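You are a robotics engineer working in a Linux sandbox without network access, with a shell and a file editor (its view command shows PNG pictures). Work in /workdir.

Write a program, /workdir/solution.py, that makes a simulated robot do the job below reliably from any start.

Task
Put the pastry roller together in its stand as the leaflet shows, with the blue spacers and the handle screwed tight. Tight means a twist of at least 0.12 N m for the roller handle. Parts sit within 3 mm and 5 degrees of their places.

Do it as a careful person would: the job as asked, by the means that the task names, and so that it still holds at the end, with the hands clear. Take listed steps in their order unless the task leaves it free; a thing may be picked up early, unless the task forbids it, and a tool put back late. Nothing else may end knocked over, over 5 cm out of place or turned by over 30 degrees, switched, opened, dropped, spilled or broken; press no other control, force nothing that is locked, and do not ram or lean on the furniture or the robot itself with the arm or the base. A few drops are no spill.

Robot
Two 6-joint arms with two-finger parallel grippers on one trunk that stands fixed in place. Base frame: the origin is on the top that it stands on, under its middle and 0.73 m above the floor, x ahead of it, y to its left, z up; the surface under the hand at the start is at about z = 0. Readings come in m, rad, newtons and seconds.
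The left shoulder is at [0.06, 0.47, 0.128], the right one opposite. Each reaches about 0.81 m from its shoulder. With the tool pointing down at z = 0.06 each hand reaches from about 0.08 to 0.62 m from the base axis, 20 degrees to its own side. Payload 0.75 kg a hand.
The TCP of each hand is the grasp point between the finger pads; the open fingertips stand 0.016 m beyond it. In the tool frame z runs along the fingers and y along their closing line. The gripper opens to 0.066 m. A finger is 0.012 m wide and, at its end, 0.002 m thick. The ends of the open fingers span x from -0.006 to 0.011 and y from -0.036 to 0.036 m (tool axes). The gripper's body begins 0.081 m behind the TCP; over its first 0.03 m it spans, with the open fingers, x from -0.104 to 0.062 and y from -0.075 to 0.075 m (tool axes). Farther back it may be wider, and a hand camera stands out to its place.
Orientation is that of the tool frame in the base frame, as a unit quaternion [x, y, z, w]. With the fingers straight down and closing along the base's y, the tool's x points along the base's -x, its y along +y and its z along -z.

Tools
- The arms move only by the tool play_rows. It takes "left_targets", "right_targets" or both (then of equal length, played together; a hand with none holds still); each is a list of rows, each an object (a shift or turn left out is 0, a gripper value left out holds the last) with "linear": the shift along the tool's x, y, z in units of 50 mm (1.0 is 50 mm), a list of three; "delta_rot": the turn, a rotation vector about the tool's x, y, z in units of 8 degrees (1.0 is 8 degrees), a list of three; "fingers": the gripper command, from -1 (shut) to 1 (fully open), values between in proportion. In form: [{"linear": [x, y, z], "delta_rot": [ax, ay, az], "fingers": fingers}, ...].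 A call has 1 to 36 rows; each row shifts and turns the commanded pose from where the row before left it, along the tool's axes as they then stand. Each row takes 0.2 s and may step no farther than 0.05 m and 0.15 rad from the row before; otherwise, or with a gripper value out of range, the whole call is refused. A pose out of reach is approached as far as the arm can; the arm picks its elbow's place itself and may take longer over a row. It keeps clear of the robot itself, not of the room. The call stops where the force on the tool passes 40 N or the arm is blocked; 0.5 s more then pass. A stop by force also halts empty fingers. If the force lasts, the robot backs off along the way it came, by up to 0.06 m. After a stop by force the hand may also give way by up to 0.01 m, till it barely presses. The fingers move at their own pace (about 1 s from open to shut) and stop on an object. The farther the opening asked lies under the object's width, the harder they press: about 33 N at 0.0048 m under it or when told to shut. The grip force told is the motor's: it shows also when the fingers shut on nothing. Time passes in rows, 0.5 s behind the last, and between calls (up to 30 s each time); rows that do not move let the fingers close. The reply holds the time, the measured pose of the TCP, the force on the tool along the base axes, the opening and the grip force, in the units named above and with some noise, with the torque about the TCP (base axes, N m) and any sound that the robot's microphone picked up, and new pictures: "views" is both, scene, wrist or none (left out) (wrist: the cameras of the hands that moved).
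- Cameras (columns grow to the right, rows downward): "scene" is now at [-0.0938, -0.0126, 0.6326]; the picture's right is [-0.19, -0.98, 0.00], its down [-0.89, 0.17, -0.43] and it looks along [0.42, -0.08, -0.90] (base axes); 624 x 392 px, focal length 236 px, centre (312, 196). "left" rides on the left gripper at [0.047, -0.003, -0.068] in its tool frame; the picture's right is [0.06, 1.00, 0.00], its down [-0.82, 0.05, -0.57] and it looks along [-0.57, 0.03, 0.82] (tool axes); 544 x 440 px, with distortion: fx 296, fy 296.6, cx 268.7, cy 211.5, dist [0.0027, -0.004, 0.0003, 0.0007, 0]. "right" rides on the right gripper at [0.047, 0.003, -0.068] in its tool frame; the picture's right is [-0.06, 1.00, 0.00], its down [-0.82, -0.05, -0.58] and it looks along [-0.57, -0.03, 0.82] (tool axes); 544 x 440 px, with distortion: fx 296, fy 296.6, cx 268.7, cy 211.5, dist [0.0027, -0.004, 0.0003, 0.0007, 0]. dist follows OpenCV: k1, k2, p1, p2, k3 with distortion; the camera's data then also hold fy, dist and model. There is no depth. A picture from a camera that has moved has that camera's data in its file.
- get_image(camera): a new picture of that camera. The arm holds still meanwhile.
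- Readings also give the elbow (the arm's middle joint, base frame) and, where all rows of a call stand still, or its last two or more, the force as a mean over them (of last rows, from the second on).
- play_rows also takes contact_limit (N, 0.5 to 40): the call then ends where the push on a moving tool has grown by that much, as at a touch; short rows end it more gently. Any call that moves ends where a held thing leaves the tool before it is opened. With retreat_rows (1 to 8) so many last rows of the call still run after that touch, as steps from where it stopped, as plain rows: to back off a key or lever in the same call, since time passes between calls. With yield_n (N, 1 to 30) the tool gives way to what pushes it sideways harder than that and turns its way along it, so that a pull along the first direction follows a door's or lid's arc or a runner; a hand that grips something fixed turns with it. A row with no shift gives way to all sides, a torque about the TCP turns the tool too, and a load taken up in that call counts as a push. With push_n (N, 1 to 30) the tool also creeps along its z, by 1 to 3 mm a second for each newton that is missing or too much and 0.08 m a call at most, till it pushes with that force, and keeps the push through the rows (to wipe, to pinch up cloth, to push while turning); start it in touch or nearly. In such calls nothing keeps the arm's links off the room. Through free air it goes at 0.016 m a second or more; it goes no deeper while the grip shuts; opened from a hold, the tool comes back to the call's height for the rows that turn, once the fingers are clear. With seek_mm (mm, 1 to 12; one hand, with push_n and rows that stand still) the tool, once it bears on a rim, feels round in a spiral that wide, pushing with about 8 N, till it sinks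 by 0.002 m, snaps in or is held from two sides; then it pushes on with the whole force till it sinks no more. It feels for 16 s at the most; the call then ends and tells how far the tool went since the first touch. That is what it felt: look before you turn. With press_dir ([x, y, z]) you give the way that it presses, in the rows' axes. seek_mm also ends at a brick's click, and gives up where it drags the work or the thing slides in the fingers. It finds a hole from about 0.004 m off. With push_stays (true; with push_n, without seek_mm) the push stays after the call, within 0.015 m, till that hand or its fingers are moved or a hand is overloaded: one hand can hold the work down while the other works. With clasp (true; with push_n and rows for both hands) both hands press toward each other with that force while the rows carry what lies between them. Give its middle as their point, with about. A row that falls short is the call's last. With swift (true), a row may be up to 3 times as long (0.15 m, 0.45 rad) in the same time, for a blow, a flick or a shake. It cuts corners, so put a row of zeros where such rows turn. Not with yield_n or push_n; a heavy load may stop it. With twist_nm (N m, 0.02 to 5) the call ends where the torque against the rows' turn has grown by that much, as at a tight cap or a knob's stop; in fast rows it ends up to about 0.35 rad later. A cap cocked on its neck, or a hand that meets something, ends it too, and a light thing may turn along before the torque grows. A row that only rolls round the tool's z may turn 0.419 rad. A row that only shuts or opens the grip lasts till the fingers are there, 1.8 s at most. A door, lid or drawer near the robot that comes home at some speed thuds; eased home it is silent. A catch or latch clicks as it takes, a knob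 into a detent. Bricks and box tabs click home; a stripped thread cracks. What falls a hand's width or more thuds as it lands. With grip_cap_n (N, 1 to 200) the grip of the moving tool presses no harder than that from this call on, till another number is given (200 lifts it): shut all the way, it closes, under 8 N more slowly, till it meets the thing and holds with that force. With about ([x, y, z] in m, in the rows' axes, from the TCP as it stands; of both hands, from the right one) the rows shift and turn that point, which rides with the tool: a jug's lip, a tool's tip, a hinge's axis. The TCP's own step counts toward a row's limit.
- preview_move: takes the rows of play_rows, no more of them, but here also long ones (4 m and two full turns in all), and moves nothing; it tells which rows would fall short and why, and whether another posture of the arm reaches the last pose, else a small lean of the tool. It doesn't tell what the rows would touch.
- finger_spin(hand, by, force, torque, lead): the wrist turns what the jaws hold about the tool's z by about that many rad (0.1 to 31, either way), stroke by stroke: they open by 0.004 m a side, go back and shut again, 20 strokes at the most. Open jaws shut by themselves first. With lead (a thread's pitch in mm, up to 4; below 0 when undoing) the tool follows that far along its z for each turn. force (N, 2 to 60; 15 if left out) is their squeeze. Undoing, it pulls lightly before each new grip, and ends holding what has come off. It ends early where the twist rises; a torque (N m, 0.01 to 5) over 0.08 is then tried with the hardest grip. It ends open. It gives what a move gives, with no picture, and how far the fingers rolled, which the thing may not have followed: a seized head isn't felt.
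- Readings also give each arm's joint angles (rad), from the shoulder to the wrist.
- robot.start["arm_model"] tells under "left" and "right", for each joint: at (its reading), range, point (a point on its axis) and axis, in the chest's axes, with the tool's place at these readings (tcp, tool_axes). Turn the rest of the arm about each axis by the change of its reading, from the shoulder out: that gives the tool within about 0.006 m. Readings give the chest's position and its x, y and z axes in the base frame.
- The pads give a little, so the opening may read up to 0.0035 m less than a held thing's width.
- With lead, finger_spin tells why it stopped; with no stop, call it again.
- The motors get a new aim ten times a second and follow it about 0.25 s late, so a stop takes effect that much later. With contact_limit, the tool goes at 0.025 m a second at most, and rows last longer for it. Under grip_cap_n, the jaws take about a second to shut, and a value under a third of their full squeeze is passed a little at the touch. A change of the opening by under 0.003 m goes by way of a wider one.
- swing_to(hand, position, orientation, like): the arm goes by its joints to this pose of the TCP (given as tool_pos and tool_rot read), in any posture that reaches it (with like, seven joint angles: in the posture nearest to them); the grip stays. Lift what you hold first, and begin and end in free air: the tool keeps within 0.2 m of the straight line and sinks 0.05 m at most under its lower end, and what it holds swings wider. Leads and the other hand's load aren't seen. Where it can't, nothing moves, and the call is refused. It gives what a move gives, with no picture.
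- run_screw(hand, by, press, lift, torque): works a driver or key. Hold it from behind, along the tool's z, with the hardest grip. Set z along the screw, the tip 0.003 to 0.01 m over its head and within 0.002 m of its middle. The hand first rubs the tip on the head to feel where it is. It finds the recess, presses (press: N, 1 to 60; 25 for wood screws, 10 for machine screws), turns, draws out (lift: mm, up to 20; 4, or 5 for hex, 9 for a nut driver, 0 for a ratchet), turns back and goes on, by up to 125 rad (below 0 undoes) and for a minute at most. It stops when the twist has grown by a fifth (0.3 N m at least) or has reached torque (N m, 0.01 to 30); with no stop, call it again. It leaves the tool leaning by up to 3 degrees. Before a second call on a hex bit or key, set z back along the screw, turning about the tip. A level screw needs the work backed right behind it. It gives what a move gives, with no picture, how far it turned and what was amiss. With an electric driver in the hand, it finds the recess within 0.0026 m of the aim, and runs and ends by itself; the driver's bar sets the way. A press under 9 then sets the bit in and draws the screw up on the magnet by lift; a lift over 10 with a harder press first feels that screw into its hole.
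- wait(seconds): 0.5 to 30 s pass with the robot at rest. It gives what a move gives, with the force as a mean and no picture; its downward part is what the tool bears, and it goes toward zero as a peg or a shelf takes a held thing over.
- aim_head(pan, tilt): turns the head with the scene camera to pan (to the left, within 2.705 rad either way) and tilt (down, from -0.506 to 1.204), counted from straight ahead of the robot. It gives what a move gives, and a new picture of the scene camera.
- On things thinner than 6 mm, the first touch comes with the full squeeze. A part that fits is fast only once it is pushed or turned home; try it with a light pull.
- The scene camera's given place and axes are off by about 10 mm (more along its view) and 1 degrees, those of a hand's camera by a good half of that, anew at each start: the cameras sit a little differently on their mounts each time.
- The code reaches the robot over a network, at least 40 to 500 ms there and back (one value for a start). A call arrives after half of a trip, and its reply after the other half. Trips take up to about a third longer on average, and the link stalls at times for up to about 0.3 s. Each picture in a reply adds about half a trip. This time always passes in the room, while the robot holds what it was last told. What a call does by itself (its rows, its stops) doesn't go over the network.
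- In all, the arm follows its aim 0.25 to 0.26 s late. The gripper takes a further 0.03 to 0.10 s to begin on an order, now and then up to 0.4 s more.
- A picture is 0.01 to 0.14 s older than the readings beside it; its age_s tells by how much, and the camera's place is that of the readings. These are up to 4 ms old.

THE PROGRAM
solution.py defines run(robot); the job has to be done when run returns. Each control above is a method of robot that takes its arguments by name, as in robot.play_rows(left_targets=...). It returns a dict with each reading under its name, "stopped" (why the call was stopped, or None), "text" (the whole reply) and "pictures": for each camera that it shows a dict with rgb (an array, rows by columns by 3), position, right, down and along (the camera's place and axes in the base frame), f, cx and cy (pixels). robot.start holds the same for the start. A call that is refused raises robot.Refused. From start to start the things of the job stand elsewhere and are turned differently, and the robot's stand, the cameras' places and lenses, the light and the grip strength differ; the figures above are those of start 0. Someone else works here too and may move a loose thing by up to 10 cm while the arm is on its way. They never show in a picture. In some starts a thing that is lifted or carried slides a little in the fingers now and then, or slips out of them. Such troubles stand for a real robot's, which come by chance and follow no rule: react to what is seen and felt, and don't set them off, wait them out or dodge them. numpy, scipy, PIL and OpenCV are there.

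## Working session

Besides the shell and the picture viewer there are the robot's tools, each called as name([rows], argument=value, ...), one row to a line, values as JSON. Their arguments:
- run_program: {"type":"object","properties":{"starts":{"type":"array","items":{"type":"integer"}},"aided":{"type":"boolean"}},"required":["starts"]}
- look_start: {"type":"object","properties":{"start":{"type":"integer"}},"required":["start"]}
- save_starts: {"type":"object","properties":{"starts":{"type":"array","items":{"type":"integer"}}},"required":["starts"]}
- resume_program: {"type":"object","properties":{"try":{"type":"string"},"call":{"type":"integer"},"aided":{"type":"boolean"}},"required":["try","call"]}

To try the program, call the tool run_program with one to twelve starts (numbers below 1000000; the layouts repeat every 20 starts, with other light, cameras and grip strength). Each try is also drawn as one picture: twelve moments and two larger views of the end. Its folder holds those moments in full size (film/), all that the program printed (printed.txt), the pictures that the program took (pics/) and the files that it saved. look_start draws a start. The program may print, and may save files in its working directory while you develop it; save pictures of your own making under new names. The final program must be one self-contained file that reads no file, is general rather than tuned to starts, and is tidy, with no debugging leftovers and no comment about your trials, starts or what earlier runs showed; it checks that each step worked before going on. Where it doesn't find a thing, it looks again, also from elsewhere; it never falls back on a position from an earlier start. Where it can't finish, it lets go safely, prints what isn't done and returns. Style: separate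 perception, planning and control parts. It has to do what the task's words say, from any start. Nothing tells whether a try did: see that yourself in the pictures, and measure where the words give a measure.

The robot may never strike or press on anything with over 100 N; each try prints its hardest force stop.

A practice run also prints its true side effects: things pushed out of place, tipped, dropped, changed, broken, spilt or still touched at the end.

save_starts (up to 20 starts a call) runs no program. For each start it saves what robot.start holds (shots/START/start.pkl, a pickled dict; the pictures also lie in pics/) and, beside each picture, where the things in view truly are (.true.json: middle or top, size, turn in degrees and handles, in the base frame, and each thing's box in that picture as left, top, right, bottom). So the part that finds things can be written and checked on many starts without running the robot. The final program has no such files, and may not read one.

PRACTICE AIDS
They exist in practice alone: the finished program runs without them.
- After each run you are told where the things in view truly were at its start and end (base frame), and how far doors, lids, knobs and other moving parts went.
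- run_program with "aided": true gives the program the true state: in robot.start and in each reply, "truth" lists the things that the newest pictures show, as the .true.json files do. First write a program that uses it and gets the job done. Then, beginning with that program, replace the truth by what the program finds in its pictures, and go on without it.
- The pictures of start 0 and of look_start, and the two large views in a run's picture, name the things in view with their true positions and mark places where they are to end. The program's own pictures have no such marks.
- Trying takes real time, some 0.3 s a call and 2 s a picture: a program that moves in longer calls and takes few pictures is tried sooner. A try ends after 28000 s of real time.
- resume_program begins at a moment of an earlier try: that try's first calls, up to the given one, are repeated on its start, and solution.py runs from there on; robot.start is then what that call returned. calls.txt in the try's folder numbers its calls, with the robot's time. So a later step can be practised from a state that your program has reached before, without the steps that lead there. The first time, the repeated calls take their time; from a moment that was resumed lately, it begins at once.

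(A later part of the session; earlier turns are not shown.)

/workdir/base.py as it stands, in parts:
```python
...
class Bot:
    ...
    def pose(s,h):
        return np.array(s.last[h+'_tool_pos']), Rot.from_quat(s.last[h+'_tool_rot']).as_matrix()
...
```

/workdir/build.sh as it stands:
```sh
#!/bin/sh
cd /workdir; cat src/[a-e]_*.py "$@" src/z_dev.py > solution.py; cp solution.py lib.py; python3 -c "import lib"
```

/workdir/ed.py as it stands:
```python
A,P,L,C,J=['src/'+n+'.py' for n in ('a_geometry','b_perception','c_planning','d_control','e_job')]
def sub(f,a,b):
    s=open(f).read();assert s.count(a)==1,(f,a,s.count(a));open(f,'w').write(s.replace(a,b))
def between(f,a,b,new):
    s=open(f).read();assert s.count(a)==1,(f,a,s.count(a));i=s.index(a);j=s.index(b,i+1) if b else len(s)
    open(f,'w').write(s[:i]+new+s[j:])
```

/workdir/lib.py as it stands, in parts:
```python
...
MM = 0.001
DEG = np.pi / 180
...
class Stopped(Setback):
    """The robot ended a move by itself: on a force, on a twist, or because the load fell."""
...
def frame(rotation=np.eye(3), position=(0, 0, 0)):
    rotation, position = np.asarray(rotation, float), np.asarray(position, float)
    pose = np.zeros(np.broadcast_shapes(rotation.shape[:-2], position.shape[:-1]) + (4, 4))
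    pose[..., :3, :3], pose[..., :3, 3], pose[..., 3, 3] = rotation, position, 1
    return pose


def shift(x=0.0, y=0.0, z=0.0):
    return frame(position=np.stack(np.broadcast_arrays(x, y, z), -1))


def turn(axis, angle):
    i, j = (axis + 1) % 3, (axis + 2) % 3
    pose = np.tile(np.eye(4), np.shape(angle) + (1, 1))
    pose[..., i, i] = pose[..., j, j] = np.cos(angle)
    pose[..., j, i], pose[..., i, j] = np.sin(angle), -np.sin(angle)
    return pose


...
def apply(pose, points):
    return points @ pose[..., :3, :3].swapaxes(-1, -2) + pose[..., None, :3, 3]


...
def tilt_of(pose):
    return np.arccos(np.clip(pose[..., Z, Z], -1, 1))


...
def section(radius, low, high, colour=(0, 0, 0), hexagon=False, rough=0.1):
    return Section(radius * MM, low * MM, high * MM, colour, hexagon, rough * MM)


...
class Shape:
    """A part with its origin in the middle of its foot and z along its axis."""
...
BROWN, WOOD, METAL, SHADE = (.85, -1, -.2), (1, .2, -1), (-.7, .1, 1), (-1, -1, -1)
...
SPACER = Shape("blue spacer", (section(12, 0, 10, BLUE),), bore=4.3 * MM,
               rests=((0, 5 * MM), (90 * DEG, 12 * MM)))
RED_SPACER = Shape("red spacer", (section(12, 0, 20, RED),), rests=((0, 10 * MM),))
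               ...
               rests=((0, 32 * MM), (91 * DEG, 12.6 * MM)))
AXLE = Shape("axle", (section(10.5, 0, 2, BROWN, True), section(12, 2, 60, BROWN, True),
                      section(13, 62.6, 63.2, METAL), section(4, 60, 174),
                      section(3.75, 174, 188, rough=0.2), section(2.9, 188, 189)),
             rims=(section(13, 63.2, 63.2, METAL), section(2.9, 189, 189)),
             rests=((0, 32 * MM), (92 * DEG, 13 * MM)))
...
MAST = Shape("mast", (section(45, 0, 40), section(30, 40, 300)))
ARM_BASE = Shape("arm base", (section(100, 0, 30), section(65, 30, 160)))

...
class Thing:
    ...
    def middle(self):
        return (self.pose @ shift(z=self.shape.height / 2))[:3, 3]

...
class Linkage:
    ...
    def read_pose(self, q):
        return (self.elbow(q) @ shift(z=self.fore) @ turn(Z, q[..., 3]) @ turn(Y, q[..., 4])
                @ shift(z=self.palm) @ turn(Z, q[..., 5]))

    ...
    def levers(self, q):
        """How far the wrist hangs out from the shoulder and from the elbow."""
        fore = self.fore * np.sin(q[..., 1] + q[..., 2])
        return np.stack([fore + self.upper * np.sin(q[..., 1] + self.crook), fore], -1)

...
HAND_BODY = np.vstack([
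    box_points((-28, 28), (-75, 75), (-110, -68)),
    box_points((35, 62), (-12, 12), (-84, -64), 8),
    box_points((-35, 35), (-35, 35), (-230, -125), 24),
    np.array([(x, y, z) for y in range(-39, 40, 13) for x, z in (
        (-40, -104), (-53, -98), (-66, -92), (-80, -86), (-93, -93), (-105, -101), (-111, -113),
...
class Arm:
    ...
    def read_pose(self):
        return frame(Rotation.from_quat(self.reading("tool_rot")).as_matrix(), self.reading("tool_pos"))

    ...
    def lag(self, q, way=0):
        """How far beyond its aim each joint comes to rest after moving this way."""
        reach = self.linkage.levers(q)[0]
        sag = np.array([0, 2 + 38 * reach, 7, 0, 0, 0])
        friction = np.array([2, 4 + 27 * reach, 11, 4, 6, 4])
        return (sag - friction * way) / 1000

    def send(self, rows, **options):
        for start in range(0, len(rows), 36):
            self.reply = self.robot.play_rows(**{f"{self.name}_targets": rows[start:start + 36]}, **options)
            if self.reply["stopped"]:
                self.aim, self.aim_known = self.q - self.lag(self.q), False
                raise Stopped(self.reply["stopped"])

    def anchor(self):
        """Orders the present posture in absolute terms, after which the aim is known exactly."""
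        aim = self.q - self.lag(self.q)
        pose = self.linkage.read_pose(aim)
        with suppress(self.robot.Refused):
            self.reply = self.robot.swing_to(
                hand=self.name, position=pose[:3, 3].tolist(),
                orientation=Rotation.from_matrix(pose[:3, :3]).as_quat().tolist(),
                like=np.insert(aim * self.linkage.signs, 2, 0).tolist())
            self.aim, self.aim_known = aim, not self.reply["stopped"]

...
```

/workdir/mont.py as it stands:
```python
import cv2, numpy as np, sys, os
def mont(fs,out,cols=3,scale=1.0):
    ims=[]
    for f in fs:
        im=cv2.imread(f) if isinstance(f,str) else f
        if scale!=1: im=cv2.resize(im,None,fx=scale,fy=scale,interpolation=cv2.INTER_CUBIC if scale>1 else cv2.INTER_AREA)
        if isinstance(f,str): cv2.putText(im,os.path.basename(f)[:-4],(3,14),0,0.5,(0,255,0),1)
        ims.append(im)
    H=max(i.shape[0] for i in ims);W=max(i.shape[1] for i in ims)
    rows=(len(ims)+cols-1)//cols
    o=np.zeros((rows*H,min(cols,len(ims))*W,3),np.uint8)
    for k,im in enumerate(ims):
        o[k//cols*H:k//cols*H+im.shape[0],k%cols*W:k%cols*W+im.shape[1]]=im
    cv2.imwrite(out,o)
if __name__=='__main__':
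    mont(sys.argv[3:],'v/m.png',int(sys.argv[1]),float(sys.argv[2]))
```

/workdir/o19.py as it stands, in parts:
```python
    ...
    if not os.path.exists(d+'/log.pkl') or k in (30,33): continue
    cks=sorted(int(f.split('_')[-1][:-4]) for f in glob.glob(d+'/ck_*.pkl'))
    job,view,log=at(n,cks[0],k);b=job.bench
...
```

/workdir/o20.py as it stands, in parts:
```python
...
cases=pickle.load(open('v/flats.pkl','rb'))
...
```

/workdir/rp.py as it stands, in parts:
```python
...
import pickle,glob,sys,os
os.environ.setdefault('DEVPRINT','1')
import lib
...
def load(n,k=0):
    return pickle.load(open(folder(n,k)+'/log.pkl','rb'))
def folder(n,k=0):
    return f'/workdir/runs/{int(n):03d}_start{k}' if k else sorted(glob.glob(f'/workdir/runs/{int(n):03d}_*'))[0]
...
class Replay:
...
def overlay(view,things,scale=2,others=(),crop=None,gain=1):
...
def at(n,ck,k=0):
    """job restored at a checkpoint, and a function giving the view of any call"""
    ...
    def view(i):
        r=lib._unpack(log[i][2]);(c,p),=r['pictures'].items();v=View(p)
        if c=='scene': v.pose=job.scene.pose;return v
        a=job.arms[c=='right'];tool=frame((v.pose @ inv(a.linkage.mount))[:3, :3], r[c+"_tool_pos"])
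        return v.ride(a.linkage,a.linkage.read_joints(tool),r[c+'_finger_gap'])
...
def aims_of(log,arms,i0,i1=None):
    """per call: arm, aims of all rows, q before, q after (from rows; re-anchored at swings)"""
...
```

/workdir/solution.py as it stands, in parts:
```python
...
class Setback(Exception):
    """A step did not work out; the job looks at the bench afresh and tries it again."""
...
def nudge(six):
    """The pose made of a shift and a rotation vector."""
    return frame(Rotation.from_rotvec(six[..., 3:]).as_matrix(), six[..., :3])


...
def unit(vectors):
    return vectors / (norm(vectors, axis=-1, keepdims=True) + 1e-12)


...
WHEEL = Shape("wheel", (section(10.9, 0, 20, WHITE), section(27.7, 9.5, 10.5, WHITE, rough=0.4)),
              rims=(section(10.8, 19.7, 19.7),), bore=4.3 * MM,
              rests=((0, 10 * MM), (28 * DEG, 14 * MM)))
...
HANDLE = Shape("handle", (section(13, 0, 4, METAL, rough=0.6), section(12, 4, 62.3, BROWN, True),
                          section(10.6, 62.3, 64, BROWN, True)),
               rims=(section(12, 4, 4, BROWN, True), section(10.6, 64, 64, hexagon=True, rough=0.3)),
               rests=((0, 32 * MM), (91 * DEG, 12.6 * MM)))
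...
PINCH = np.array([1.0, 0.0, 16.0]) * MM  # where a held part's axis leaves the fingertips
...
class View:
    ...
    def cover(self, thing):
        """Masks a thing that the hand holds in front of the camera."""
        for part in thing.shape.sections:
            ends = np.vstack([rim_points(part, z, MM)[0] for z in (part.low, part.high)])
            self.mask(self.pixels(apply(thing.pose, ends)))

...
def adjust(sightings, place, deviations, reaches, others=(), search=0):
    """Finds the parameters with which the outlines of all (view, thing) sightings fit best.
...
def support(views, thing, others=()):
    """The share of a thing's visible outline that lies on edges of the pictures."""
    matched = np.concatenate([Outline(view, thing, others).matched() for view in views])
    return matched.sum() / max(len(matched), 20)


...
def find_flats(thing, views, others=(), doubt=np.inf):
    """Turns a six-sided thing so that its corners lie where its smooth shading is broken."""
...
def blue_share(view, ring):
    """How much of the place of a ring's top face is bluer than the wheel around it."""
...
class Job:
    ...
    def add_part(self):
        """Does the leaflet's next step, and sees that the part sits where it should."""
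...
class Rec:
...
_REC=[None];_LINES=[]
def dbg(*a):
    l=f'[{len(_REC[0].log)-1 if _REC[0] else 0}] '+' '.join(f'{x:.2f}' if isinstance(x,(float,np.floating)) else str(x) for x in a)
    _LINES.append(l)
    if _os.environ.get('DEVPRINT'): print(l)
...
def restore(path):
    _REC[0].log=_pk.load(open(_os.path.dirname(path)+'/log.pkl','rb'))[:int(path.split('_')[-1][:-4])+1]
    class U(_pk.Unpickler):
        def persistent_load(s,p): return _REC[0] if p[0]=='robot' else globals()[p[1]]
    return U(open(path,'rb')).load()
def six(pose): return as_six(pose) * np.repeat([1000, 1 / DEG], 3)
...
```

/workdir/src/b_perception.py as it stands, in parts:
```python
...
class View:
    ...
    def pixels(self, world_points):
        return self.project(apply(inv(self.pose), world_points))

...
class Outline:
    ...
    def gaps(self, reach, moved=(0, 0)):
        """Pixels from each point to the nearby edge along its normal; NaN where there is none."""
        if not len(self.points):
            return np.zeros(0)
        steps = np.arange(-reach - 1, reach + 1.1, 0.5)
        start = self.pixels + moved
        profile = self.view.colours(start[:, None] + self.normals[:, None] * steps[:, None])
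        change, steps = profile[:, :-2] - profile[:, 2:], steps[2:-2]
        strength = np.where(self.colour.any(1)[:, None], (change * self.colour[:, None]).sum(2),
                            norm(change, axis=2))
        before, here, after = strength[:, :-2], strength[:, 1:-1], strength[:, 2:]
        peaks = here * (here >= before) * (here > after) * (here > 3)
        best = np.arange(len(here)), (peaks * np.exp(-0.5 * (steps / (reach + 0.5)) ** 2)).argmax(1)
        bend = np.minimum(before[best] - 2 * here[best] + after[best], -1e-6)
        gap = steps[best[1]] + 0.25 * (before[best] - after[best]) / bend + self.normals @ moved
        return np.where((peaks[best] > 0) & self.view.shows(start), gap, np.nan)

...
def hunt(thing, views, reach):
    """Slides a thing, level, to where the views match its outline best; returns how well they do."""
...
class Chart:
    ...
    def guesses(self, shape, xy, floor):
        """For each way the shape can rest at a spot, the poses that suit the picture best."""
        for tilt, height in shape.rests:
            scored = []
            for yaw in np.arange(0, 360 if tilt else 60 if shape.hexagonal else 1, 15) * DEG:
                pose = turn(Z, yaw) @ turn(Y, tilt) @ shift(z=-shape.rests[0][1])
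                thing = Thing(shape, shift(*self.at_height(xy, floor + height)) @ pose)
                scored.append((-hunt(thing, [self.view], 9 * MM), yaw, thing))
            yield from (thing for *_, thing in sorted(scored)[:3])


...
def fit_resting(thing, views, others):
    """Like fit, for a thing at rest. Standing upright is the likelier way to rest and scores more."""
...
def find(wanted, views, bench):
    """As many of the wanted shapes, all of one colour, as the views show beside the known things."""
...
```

View /workdir/v/m.png

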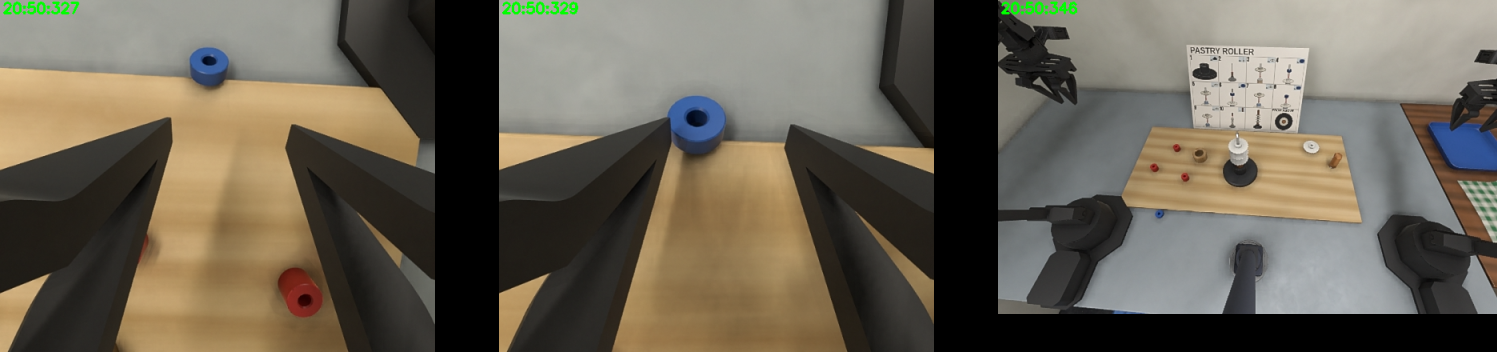

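```bash
cd /workdir && python3 - <<'E'
from rp import *
l=load(20,50)
job,view,log=at(20,201,50);L=job.arms[0].linkage
for i,h,A,q0,q1,j in aims_of(l,job.arms,201,305):
    if i in (301,303):
        for q in list(A[-1:] if i==301 else A[[0,4,5,6,-1]])+[q1]:
            p=apply(L.read_pose(q),HAND_BODY);d=norm(p[:,:2]-L.shoulder[:2],axis=1);k=d.argmin()
            print(i,q,L.levers(q)[0].round(3),d[k].round(3),p[k],HAND_BODY[k],L.read_pose(q)[:3,3],L.read_pose(q)[:3,2])
# smallest base distance met without complaint
for d in sorted(glob.glob('runs/020*/log.pkl')):
    m=(9,)
    for n,k,r in pickle.load(open(d,'rb')):
        for a in job.arms:
            if a.name+'_tool_pos' in r:
                T=frame(Rotation.from_quat(r[a.name+'_tool_rot']).as_matrix(),r[a.name+'_tool_pos']);p=apply(T,HAND_BODY);p=p[p[:,2]<.25]
                if len(p): m=min(m,(norm(p[:,:2]-a.linkage.shoulder[:2],axis=1).min().round(3),r[a.name+'_joint angles'][3]))
    print(m,end=' ')
E
```

```text
301 [-0.62 -0.48  2.6  -0.45  1.02 -0.65] 0.171 0.1 [0.14 0.4  0.17] [ 0.03  0.07 -0.11] [0.16 0.31 0.08] [-0.18 -0.33 -0.93]
301 [-0.62 -0.47  2.6  -0.45  1.02 -0.65] 0.172 0.099 [0.13 0.4  0.17] [ 0.03  0.07 -0.11] [0.16 0.31 0.08] [-0.19 -0.32 -0.93]
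303 [-0.62 -0.48  2.6  -0.45  1.02 -0.65] 0.171 0.1 [0.14 0.4  0.17] [ 0.03  0.07 -0.11] [0.16 0.31 0.08] [-0.18 -0.33 -0.93]
303 [-0.69 -0.4   2.68 -0.55  0.87 -0.66] 0.165 0.096 [0.12 0.39 0.14] [ 0.03  0.07 -0.11] [0.15 0.29 0.05] [-0.2  -0.35 -0.92]
303 [-0.72 -0.38  2.7  -0.58  0.83 -0.65] 0.163 0.095 [0.11 0.39 0.13] [ 0.03  0.07 -0.11] [0.14 0.29 0.04] [-0.21 -0.35 -0.91]
303 [-0.74 -0.36  2.72 -0.62  0.78 -0.64] 0.161 0.095 [0.11 0.39 0.12] [ 0.03  0.07 -0.11] [0.14 0.29 0.04] [-0.21 -0.36 -0.91]
303 [-0.79 -0.32  2.75 -0.7   0.7  -0.61] 0.157 0.095 [0.1  0.38 0.11] [ 0.03  0.07 -0.11] [0.13 0.28 0.02] [-0.21 -0.38 -0.9 ]
303 [-0.72 -0.4   2.7  -0.57  0.83 -0.66] 0.161 0.094 [0.11 0.39 0.13] [ 0.03  0.07 -0.11] [0.14 0.29 0.04] [-0.2  -0.36 -0.91]
(np.float64(0.15), 2.379) (np.float64(0.13), 2.386) (np.float64(0.131), 2.452) (np.float64(0.148), 2.484) (np.float64(0.094), 2.705) (np.float64(0.127), 2.543) (np.float64(0.122), 2.41) (np.float64(0.174), 2.358) (np.float64(0.149), 2.477) (np.float64(0.151), 2.391) 
```

```bash
cd /workdir && python3 - <<'E'
from ed import *
sub(A,'ARM_BASE = Shape("arm base", (section(100, 0, 30), section(65, 30, 160)))','ARM_BASE = Shape("arm base", (section(103, 0, 190),))')
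sub(A,"rests=((0, 5 * MM), (90 * DEG, 12 * MM)))","rests=((0, 5 * MM), (25 * DEG, 9 * MM), (45 * DEG, 12 * MM), (90 * DEG, 12 * MM)))")
between(C,'    def send(','    def anchor(','''    def send(self, rows, **options):
        """Plays the rows. If they are not played to the end, the aim is no longer known."""
        try:
            for start in range(0, len(rows), 36):
                targets = {f"{self.name}_targets": rows[start:start + 36]}
                self.reply = self.robot.play_rows(**targets, **options)
                if self.reply["stopped"] or "out of reach" in self.reply["text"]:
                    raise Stopped(self.reply["stopped"] or f"the {self.name} arm fell short")
        except (Stopped, self.robot.Refused):
            self.aim, self.aim_known = self.q - self.lag(self.q), False
            raise

''')
sub(P,"for yaw in np.arange(0, 360 if tilt else 60 if shape.hexagonal else 1, 15) * DEG:","step = 5 if tilt and shape is AXLE else 15\n            for yaw in np.arange(0, 360 if tilt else 60 if shape.hexagonal else 1, step) * DEG:")
E
./build.sh; sed -i "s/if c=='scene': v.pose=job.scene.pose;return v/if c=='scene': v.pose=v.pose@job.head_error;return v/" rp.py
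cat > o21.py <<'E'
from rp import *
job,view,log=at(20,201,50);b=job.bench;b.loose=[t for t in b.loose if t.shape is not SPACER];ims=[]
for c in (221,205,207,209,212,214,217,219,327,329):
    v=view(c);f=find([SPACER],[v],b)
    for t in f:
        s=fit_resting(t,[v],b.things);print('  =>',c,round(s,2),t.middle*1000,round(tilt_of(t.pose)/DEG),t.pose[:3,2])
job,view,log=at(20,49,55);b=job.bench;b.loose=[t for t in b.loose if t.shape is not AXLE]
V=[view(c) for c in range(82,101) if log[c][2].get('pictures')]
for vs in (V[:1],V):
  for t in find([AXLE],vs,b): print('  =>',t.middle*1000,round(tilt_of(t.pose)/DEG),t.pose[:3,2])
t=Thing(AXLE,shift(.296,.156,.023)@turn(Z,245*DEG)@turn(Y,89*DEG)@shift(z=-.0945));hunt(t,V[1:5],.015);print(fit_resting(t,V[:5],b.things),t.middle,t.pose[:3,2])
mont([overlay(v,[t],2,b.things,crop=(*v.pixels(t.middle[None])[0],220,220)) for v in V[:6]],'v/m.png',3,1)
E
python3 o21.py | cut -c1-130
```

```text
[201]  find blue spacer [124. 284.] 0.43 [0.65 0.59 0.53 0.57 0.57 0.53 0.48 0.68 0.68 0.48] 1
  => 221 0.66 [126.93 287.38  12.4 ] 100 [ 0.84  0.52 -0.17]
[201]  find blue spacer [128. 288.] 0.80 [0.59 0.88 0.87 0.88 0.87 0.6  0.6  0.8  0.73 0.53] 1
[201]  find blue spacer [122. 184.] 0.20 [0.09 0.2  0.14 0.18 0.14 0.16 0.17 0.28 0.39 0.4 ] 1
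  => 205 0.87 [127.19 289.14   7.87] 36 [-0.58  0.02  0.81]
[201]  find blue spacer [128. 286.] 0.79 [0.47 0.84 0.84 0.84 0.83 0.54 0.84 0.49 0.54 0.41] 1
[201]  find blue spacer [126. 356.] 0.37 [0.25 0.23 0.23 0.22 0.21 0.16 0.21 0.38 0.38 0.21] 1
  => 207 0.84 [128.12 288.87   8.9 ] 37 [-0.6   0.01  0.8 ]
[201]  find blue spacer [122. 286.] 0.42 [0.46 0.66 0.64 0.68 0.54 0.79 0.64 0.42 0.42 0.58] 1
[201]  find blue spacer [122. 220.] 0.17 [0.   0.36 0.32 0.39 0.1  0.33 0.37 0.   0.   0.  ] 1
  => 209 0.79 [128.35 289.13  10.55] 33 [-0.55 -0.02  0.83]
[201]  find blue spacer [-100.  330.] 0.85 [0.39 0.6  0.63 0.63 0.65 0.68 0.45 0.27 0.25 0.37] 1
[201]  find blue spacer [124. 286.] 0.63 [0.61 0.83 0.53 0.8  0.67 0.66 0.61 0.25 0.28 0.29] 1
  => 212 0.83 [128.64 288.77   9.26] 35 [-0.57  0.01  0.82]
[201]  find blue spacer [130. 286.] 0.64 [0.45 0.72 0.73 0.73 0.46 0.44 0.86 0.58 0.57 0.55] 1
[201]  find blue spacer [130. 242.] 0.39 [0.15 0.13 0.12 0.12 0.28 0.16 0.27 0.27 0.26 0.48] 1
  => 214 0.86 [127.1  289.59   8.51] 37 [-0.6  0.   0.8]
[201]  find blue spacer [128. 288.] 0.75 [0.56 0.88 0.72 0.69 0.88 0.55 0.54 0.79 0.73 0.82] 1
  => 217 0.87 [127.1  289.21   7.74] 35 [-0.58  0.01  0.82]
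[201]  find blue spacer [126. 286.] 0.71 [0.42 0.81 0.53 0.49 0.57 0.5  0.53 0.35 0.37 0.34] 1
  => 219 0.8 [128.45 289.42   8.01] 36 [-0.58  0.01  0.81]
[201]  find blue spacer [128. 288.] 0.82 [0.61 0.88 0.86 0.88 0.86 0.66 0.88 0.51 0.51 0.46] 1
[201]  find blue spacer [178. 430.] 0.32 [0.22 0.35 0.31 0.35 0.44 0.   0.44 0.09 0.09 0.04] 1
  => 327 0.88 [126.99 288.66   7.22] 35 [-0.58  0.01  0.82]
[201]  find blue spacer [126. 288.] 0.82 [0.53 0.78 0.55 0.75 0.77 0.75 0.69 0.34 0.34 0.43] 1
[201]  find blue spacer [130. 360.] 0.20 [0.2  0.24 0.25 0.19 0.24 0.1  0.17 0.34 0.32 0.17] 1
  => 329 0.77 [127.45 288.81   8.24] 35 [-0.58  0.01  0.81]
[49]  find axle [316. 220.] 0.56 [0.47 0.4  0.46 0.49 0.58 0.57] 1
[49]  find axle [342. 158.] 0.39 [0.41 0.49 0.57 0.39 0.26 0.29] 1
  => [346.64 288.06  19.45] 92 [ 0.36  0.93 -0.04]
[49]  find axle [316. 220.] 0.56 [0.19 0.19 0.16 0.56 0.36 0.28] 5
[49]  find axle [342. 158.] 0.39 [0.25 0.23 0.25 0.24 0.19 0.22] 5
  => [293.02 159.67  24.62] 88 [-0.42 -0.91  0.04]
0.5514446529080675 [0.29 0.16 0.02] [-0.42 -0.91  0.02]
```

View /workdir/v/m.png

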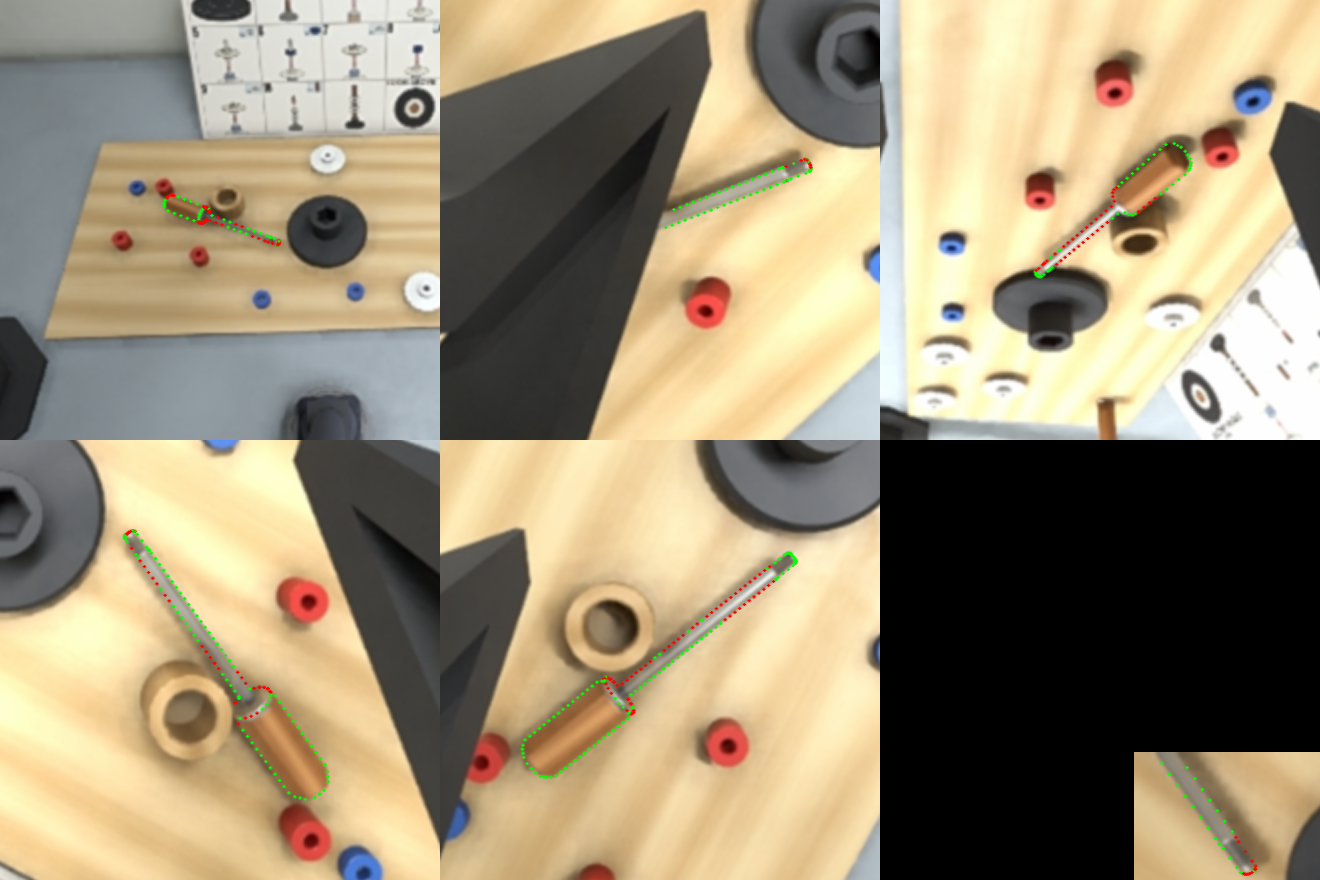

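```bash
cd /workdir && cat runs/019_start{24,29,34,39}/dbg.txt runs/020*/dbg.txt | grep "\] load" | awk '{g=$NF; k=(g<10)?"axle":(g<22.3)?"wheel":"sp/ha"; print k, $3}' | sort | awk '{a[$1]=a[$1]" "$2; n[$1]++} END{for(k in a) print k,n[k],substr(a[k],1,130)}'; grep "\] load" runs/019_start{24,29,34,39}/dbg.txt runs/020*/dbg.txt | grep -v "(0, 0, 0)" | cut -c10-130; cat runs/020*/dbg.txt | grep "\] tip" | awk '{print $3}' | sort | head -12 | paste -s;  cat runs/020*/dbg.txt | grep "\] stand" | awk '{print $3}' | sort | head -22 | paste -s
```

```text
wheel 209  0.66 0.66 0.68 0.68 0.68 0.68 0.69 0.69 0.69 0.69 0.70 0.70 0.70 0.70 0.70 0.71 0.71 0.71 0.71 0.72 0.72 0.72 0.72 0.72 0.72 0.72
sp/ha 147  0.46 0.63 0.64 0.65 0.65 0.66 0.66 0.67 0.67 0.67 0.67 0.69 0.69 0.70 0.72 0.72 0.72 0.72 0.72 0.73 0.73 0.73 0.74 0.74 0.74 0.74
axle 71  0.31 0.37 0.37 0.65 0.65 0.66 0.67 0.68 0.69 0.70 0.71 0.71 0.72 0.72 0.72 0.73 0.74 0.74 0.75 0.75 0.75 0.75 0.75 0.76 0.76 0.77
start24/dbg.txt:[288] load 0.78 (0, 3, 0) [ 1.37  0.04  1.98 -0.28  1.72 -0.15] gap 23.10
start29/dbg.txt:[293] load 0.63 (4, 8, 12) [-1.32  0.04  2.37  0.27  5.76 -0.3 ] gap 23.60
start39/dbg.txt:[165] load 0.65 (0, -3, 0) [ 0.94 -0.08 -1.52  0.38  0.9   0.2 ] gap 22.80
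start45/dbg.txt:[155] load 0.67 (0, -3, 12) [ 0.06 -0.07  0.24  0.35  0.93  0.36] gap 7.10
start45/dbg.txt:[162] load 0.66 (4, 3, 12) [ 2.69 -0.12  2.72  0.13  7.31 -1.14] gap 7.10
start45/dbg.txt:[402] load 0.46 (4, 8, 12) [  3.25  -0.05   8.16   1.04 -12.56  -0.26] gap 22.90
start45/dbg.txt:[404] load 0.72 (0, 3, 0) [ 2.99  0.3   5.68 -0.75  7.23 -0.25] gap 22.90
start47/dbg.txt:[60] load 0.65 (0, -3, 0) [ 0.6  -0.08 -0.98  0.54 -0.69  0.9 ] gap 7.00
start47/dbg.txt:[311] load 0.65 (4, 8, 12) [-2.75  0.22  1.77  0.09 -5.44  1.2 ] gap 23.40
start51/dbg.txt:[63] load 0.72 (0, 3, 0) [ 1.18 -0.14  3.96  0.94 -1.49  2.12] gap 6.90
start52/dbg.txt:[61] load 0.75 (0, -3, -12) [-0.26 -0.2   0.57 -0.18 -5.14  0.41] gap 6.90
start52/dbg.txt:[73] load 0.69 (0, 3, 0) [ 0.04 -0.01 -0.24  1.03  2.12  0.05] gap 6.90
start53/dbg.txt:[111] load 0.75 (0, -3, -12) [-0.49 -0.   -0.71  0.07 -8.99  0.04] gap 22.30
start55/dbg.txt:[61] load 0.37 (4, 8, 12) [-2.86  0.68  2.    3.43 -2.07  6.44] gap 7.10
start55/dbg.txt:[63] load 0.37 (4, 8, 12) [ 3.77  0.44 -2.77  3.9  15.95  8.01] gap 6.80
start55/dbg.txt:[65] load 0.31 (4, 8, 12) [ 5.2  -0.2   0.91  0.23 20.34 -0.18] gap 6.80
start59/dbg.txt:[269] load 0.64 (4, 8, 12) [ 0.84 -0.18 -1.6   0.29  6.69 -0.23] gap 23.20
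0.55	0.59	0.64	0.64	0.66	0.67	0.68	0.69	0.70	0.70	0.72	0.72
0.62	0.62	0.63	0.64	0.64	0.65	0.67	0.67	0.68	0.68	0.69	0.69	0.69	0.69	0.70	0.70	0.70	0.70	0.71	0.71	0.72	0.74
```

```bash
cd /workdir && cat > cap.py <<'E'
"""cap.py run:start ... : replays a run with its own solution.py and captures find_load priors"""
import sys,os,pickle,importlib.util,glob
os.environ['OFFLINE']='1';os.environ['DEVPRINT']=''
import rp,numpy as np
for a in sys.argv[1:]:
    n,k=map(int,a.split(':'));d=rp.folder(n,k)
    spec=importlib.util.spec_from_file_location('old',d+'/solution.py');m=importlib.util.module_from_spec(spec);sys.modules['old']=m;spec.loader.exec_module(m)
    log=rp.load(n,k);cases=[];fl=m.find_load
    def f(load,view): cases.append((R.i,load.shape.name,load.pose.copy()));return fl(load,view)
    m.find_load=f
    for ck in sorted(int(f.split('_')[-1][:-4]) for f in glob.glob(d+'/ck_*.pkl'))[:9]:
        R=rp.Replay(log);R.i=ck;m._REC[0]=m.Rec(R);job=m.restore(f'{d}/ck_{ck}.pkl')
        try: job.add_part()
        except (rp.Stop,m.Setback) as e: print(a,ck,e)
    pickle.dump(cases,open(f'v/loads_{n}_{k}.pkl','wb'))
E
(python3 cap.py 20:45 20:47 20:51 &  python3 cap.py 20:52 20:53 20:55 20:59; wait)
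python3 - <<'E'
from ed import *
between(P,'def find_load(','def blue_share(','''def slips_of(load):
    """Ways in which a part may have slipped in the fingers, likeliest first, as (doubt, pose)."""
    room = load.shape.height - apply(inv(load.pose), PINCH[None])[0, Z]
    slips = [(0, 0, 0, 0)] + [(0.05, down, 0, 0) for down in np.arange(-7.5 * MM, room + 5 * MM, 3 * MM)]
    slips += [(0.08 + abs(angle) / 200, down * MM, out * MM, angle * DEG)
              for angle, down, out in product((0, -12, 12, -24, 24), (0, 4), (0, -4, 4))]
    outward = unit(np.cross(load.pose[:3, Z], (0, 1, 0)))
    return [(doubt, shift(*PINCH + out * outward) @ turn(Y, angle) @ shift(*-PINCH) @ load.pose @ shift(z=-down))
            for doubt, down, out, angle in slips]


def find_load(load, view):
    """Sees how a part sits in the fingers, allowing for its having slid. Masks it in the view."""
    hand = view.pose @ view.linkage.jaws

    def fitted(pose):
        held = Thing(load.shape, None)

        def place(change):
            held.pose = hand @ shift(*PINCH) @ nudge(change) @ shift(*-PINCH) @ pose
        adjust([(view, held)], place, np.r_[1.5 * MM, 0.5 * MM, 1.5 * MM, DEG, 2 * DEG, DEG], (8, 5, 3, 2, 2))
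        return held

    best = (0, None)
    for doubt, pose in slips_of(load):
        if best[0] < 0.65:
            held = fitted(pose)
            if support([view], held) > 0.4 and held.shape is AXLE:
                find_flats(held, [view], doubt=30 * DEG)
            if support([view], held) > 0.4 and doubt:
                held = fitted(inv(hand) @ held.pose)
            best = max(best, (support([view], held) - doubt, held), key=first)
    score, held = best
    dbg('load', score, held and six(inv(hand @ load.pose) @ held.pose), 'gap', view.gap * 1000)
    if score < 0.42:
        raise Setback(f"the {load.shape.name} sits badly in the fingers")
    load.pose = inv(hand) @ held.pose
    view.cover(held)


''')
E
./build.sh; cat > o22.py <<'E'
import os;os.environ['DEVPRINT']=''
from rp import *
import time
S={s.name:s for s in (AXLE,HANDLE,WHEEL,SPACER)}
sc={}
for f in sorted(glob.glob('v/loads_*.pkl')):
    n,k=map(int,f[8:-4].split('_'));ck=min(int(f.split('_')[-1][:-4]) for f in glob.glob(folder(n,k)+'/ck_*.pkl'))
    job,view,log=at(n,ck,k);last=None
    for c,name,pose in pickle.load(open(f,'rb')):
        if not last or last.shape.name!=name: last=Thing(S[name],pose)
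        v=view(c);t0=time.time()
        try: find_load(last,v)
        except Setback as e: pass
        w=Thing(last.shape,v.pose@v.linkage.jaws@last.pose)
        T=min([t for t in log[c][2]['truth'] if name in t['name']],key=lambda t:norm(t['centre']-w.middle),default=None)
        line=lib._LINES[-1];s=float(line.split()[2]);sc.setdefault(name,[]).append(s)
        if T and (s<.65 or time.time()-t0>.25 or abs(T['tilt']-tilt_of(w.pose)/DEG)>3.5): print(k,c,name,line[line.index('load')+5:-10],'dz %.1f tilt %.0f/%d %.1fs'%((w.middle[2]-T['centre'][2])*1000,tilt_of(w.pose)/DEG,T['tilt'],time.time()-t0))
print({k:round(np.mean(v),3) for k,v in sc.items()})
E
python3 o22.py
```

```text
20:45 49 the axle could not be taken
20:55 49 the axle sits badly in the fingers
20:55 200 no axle is in sight
47 311 handle 0.64 [-0.01  0.2  -0.54 -0.54 -0.02  1.41] dz 0.3 tilt 1/0 1.1s
52 61 axle 0.71 [-0.93  2.91 -5.97  0.27  0.2   3.53 dz -4.1 tilt 1/1 0.3s
52 70 axle 0.64 [-0.41 -2.44  0.02 -1.81  0.29 -4.28 dz 3.3 tilt 3/4 2.2s
52 73 axle 0.68 [-1.68  7.52 -7.6   2.42  0.25  4.66 dz -4.8 tilt 4/5 0.3s
53 111 blue spacer 0.67 [-0.69  0.73  1.19  5.14  5.09 -0.02] dz -0.1 tilt 6/1 0.4s
55 63 axle 0.72 [-18.35  26.39   4.7   14.4   11.68  -8.34 dz -3.1 tilt 20/18 1.1s
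59 269 handle 0.59 [ 1.24  0.86  0.56 -0.69  1.57  0.32] dz 0.1 tilt 4/4 1.0s
{'wheel': np.float64(0.816), 'blue spacer': np.float64(0.83), 'handle': np.float64(0.798), 'axle': np.float64(0.743)}
```

```bash
cd /workdir && cat > o23.py <<'E'
from rp import *
S={s.name:s for s in (AXLE,HANDLE,WHEEL,SPACER)};ims=[]
for n,k,cs in [(20,52,(59,61)),(20,53,(111,)),(20,59,(269,))]:
    ck=min(int(f.split('_')[-1][:-4]) for f in glob.glob(folder(n,k)+'/ck_*.pkl'))
    job,view,log=at(n,ck,k)
    for c,name,pose in pickle.load(open(f'v/loads_{n}_{k}.pkl','rb')):
        if c in cs:
          for only in (1,0):
            v=view(c);l=Thing(S[name],pose);so=lib.slips_of
            if only: lib.slips_of=lambda l:so(l)[:1]
            find_load(l,v);lib.slips_of=so;v=view(c)
            ims.append(overlay(v,[Thing(l.shape,v.pose@v.linkage.jaws@l.pose)],2,crop=(280,160,160,320),gain=1.3))
mont(ims,'v/m.png',4,1)
E
python3 o23.py
```

```text
[48] load 0.78 [ 1.65 -3.53  1.91 -1.43 -0.84  0.44] gap 6.90
[48] load 0.78 [ 1.65 -3.53  1.91 -1.43 -0.84  0.44] gap 6.90
[48] load 0.63 [ 0.09 -0.9   1.31  0.2   0.12  1.56] gap 6.90
[48] load 0.71 [-0.93  2.91 -5.97  0.27  0.2   3.53] gap 6.90
[47] load 0.58 [-0.13 -0.07  0.65  0.41  1.47  0.01] gap 22.30
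[47] load 0.67 [-0.69  0.73  1.19  5.14  5.09 -0.02] gap 22.30
[47] load 0.59 [ 1.24  0.86  0.56 -0.69  1.57  0.32] gap 23.20
[47] load 0.59 [ 1.24  0.86  0.56 -0.69  1.57  0.32] gap 23.20
```

View /workdir/v/m.png

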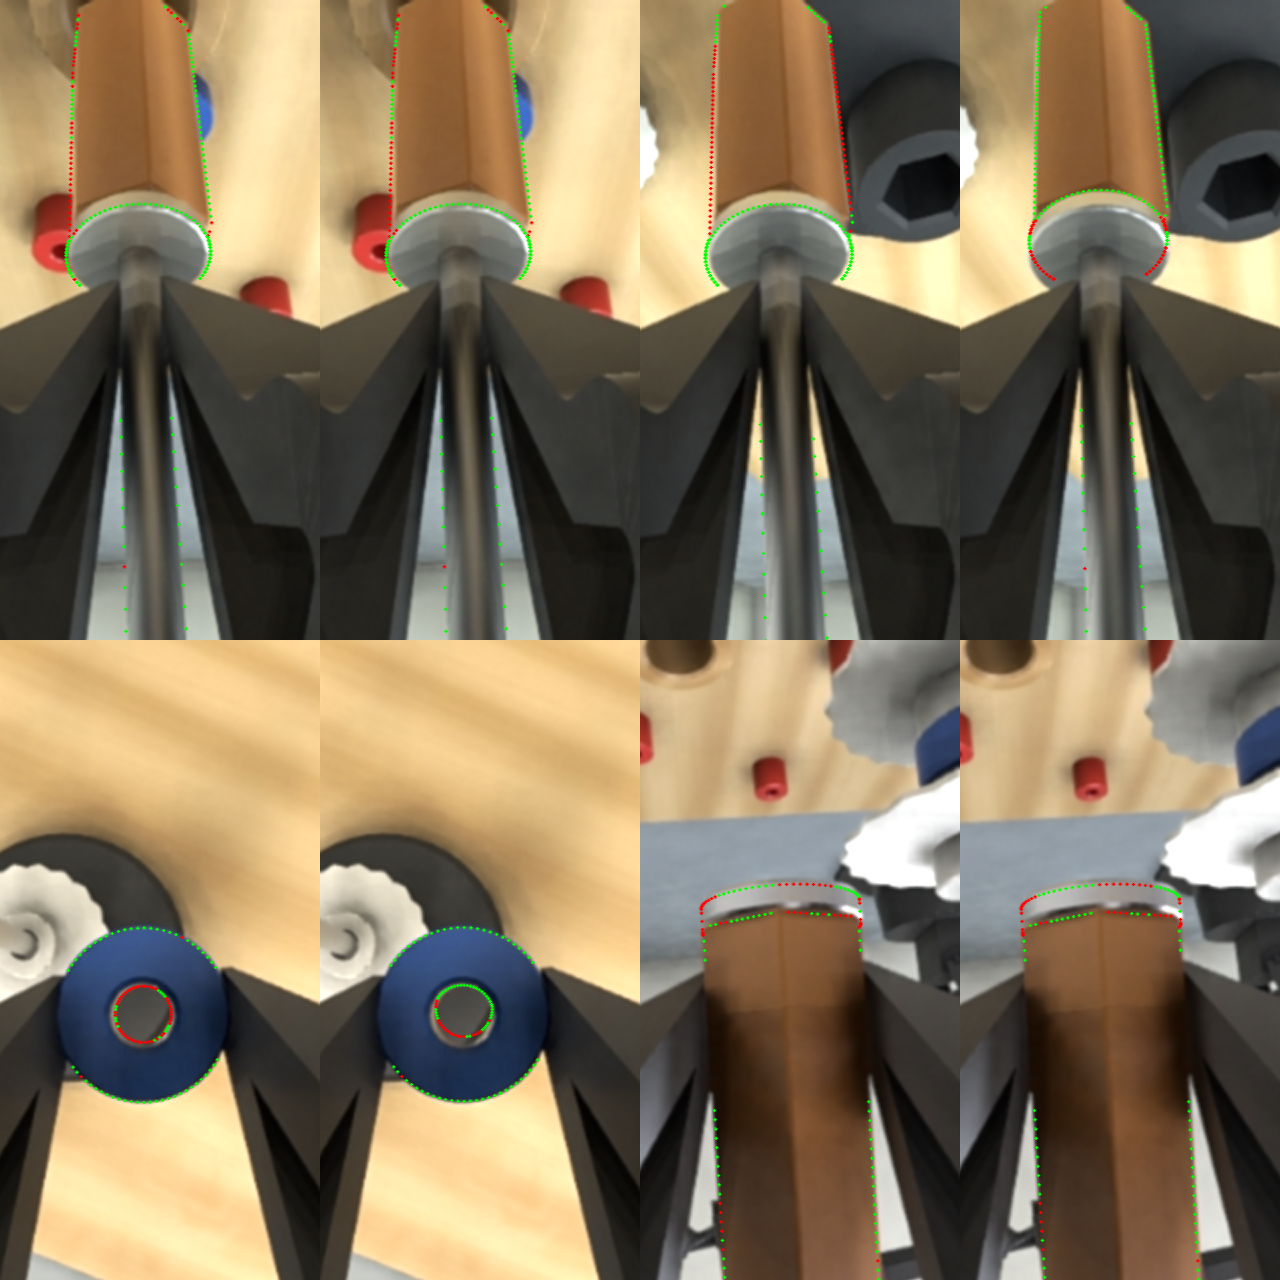

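```bash
cd /workdir && python3 - <<'E'
from ed import *
sub(A,"section(12, 2, 60, BROWN, True),","section(11.8, 2, 60, BROWN, True, 0.25),")
sub(P,"[(0.05, down, 0, 0)","[(0.12, down, 0, 0)")
sub(P,"(0.08 + abs(angle) / 200,","(0.12 + abs(angle) / 200,")
sub(P,"if best[0] < 0.65:\n            held","if best[0] < 0.56:\n            held")
sub(P,"    best = (0, None)\n    for doubt","    best = (-1, None)\n    for doubt")
sub(P,"""    score, held = best
    dbg('load', score,""","""    held = best[1]
    dbg('load', best[0],""")
sub(P,"    if score < 0.42:","    if support([view], held) < 0.45:")
sub(P,"""                            norm(change, axis=2))""","""                            norm(change - 0.55 * change.mean(2, keepdims=True), axis=2))""")
E
./build.sh; python3 o22.py;  python3 o21.py | tail -n 7 | cut -c1-130
```

```text
45 402 handle 0.61 [  0.37   0.27 -18.46  -0.86  -0.37   0.22] dz -0.7 tilt 1/0 0.3s
47 112 blue spacer 0.62 [ 0.12 -0.17 -1.23  0.21 -1.06 -0.02] dz -3.0 tilt 1/1 0.0s
47 166 blue spacer 0.63 [-0.14 -0.07  0.27 -1.04  0.7  -0.01] dz -1.4 tilt 2/1 0.0s
47 181 blue spacer 0.64 [ 0.2  -0.05 -0.36 -0.07 -0.26  0.02] dz -1.4 tilt 1/2 0.0s
47 240 blue spacer 0.58 [ 0.14  0.36  0.39  1.72 -0.7   0.  ] dz -1.8 tilt 2/0 0.0s
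53 111 blue spacer 0.56 [-0.59  0.46  0.83  3.48  4.37 -0.02] dz -0.3 tilt 5/1 1.0s
55 61 axle 0.77 [  1.43  -3.59 -23.65  -0.78   0.18  -8.36 dz -2.1 tilt 2/0 0.4s
55 63 axle 0.68 [-19.3   26.86   5.35  14.75  12.04  -7.11 dz -2.3 tilt 21/18 1.7s
55 65 axle 0.64 [-18.7   19.22   2.97  11.29  10.49   2.32 dz -2.0 tilt 20/23 0.2s
59 269 handle 0.59 [ 1.24  0.86  0.56 -0.69  1.57  0.32] dz 0.1 tilt 4/4 0.0s
{'wheel': np.float64(0.822), 'blue spacer': np.float64(0.809), 'handle': np.float64(0.786), 'axle': np.float64(0.792)}
[49]  find axle [316. 220.] 0.56 [0.41 0.34 0.38 0.49 0.58 0.58] 1
[49]  find axle [342. 158.] 0.39 [0.44 0.43 0.41 0.37 0.27 0.26] 1
  => [343.66 286.82  23.17] 92 [ 0.37  0.93 -0.03]
[49]  find axle [316. 220.] 0.56 [0.15 0.15 0.15 0.56 0.35 0.24] 5
[49]  find axle [342. 158.] 0.39 [0.19 0.21 0.21 0.2  0.19 0.17] 5
  => [292.9  159.58  23.63] 89 [-0.42 -0.91  0.02]
0.5580487804878049 [0.29 0.16 0.02] [-0.42 -0.91  0.02]
```

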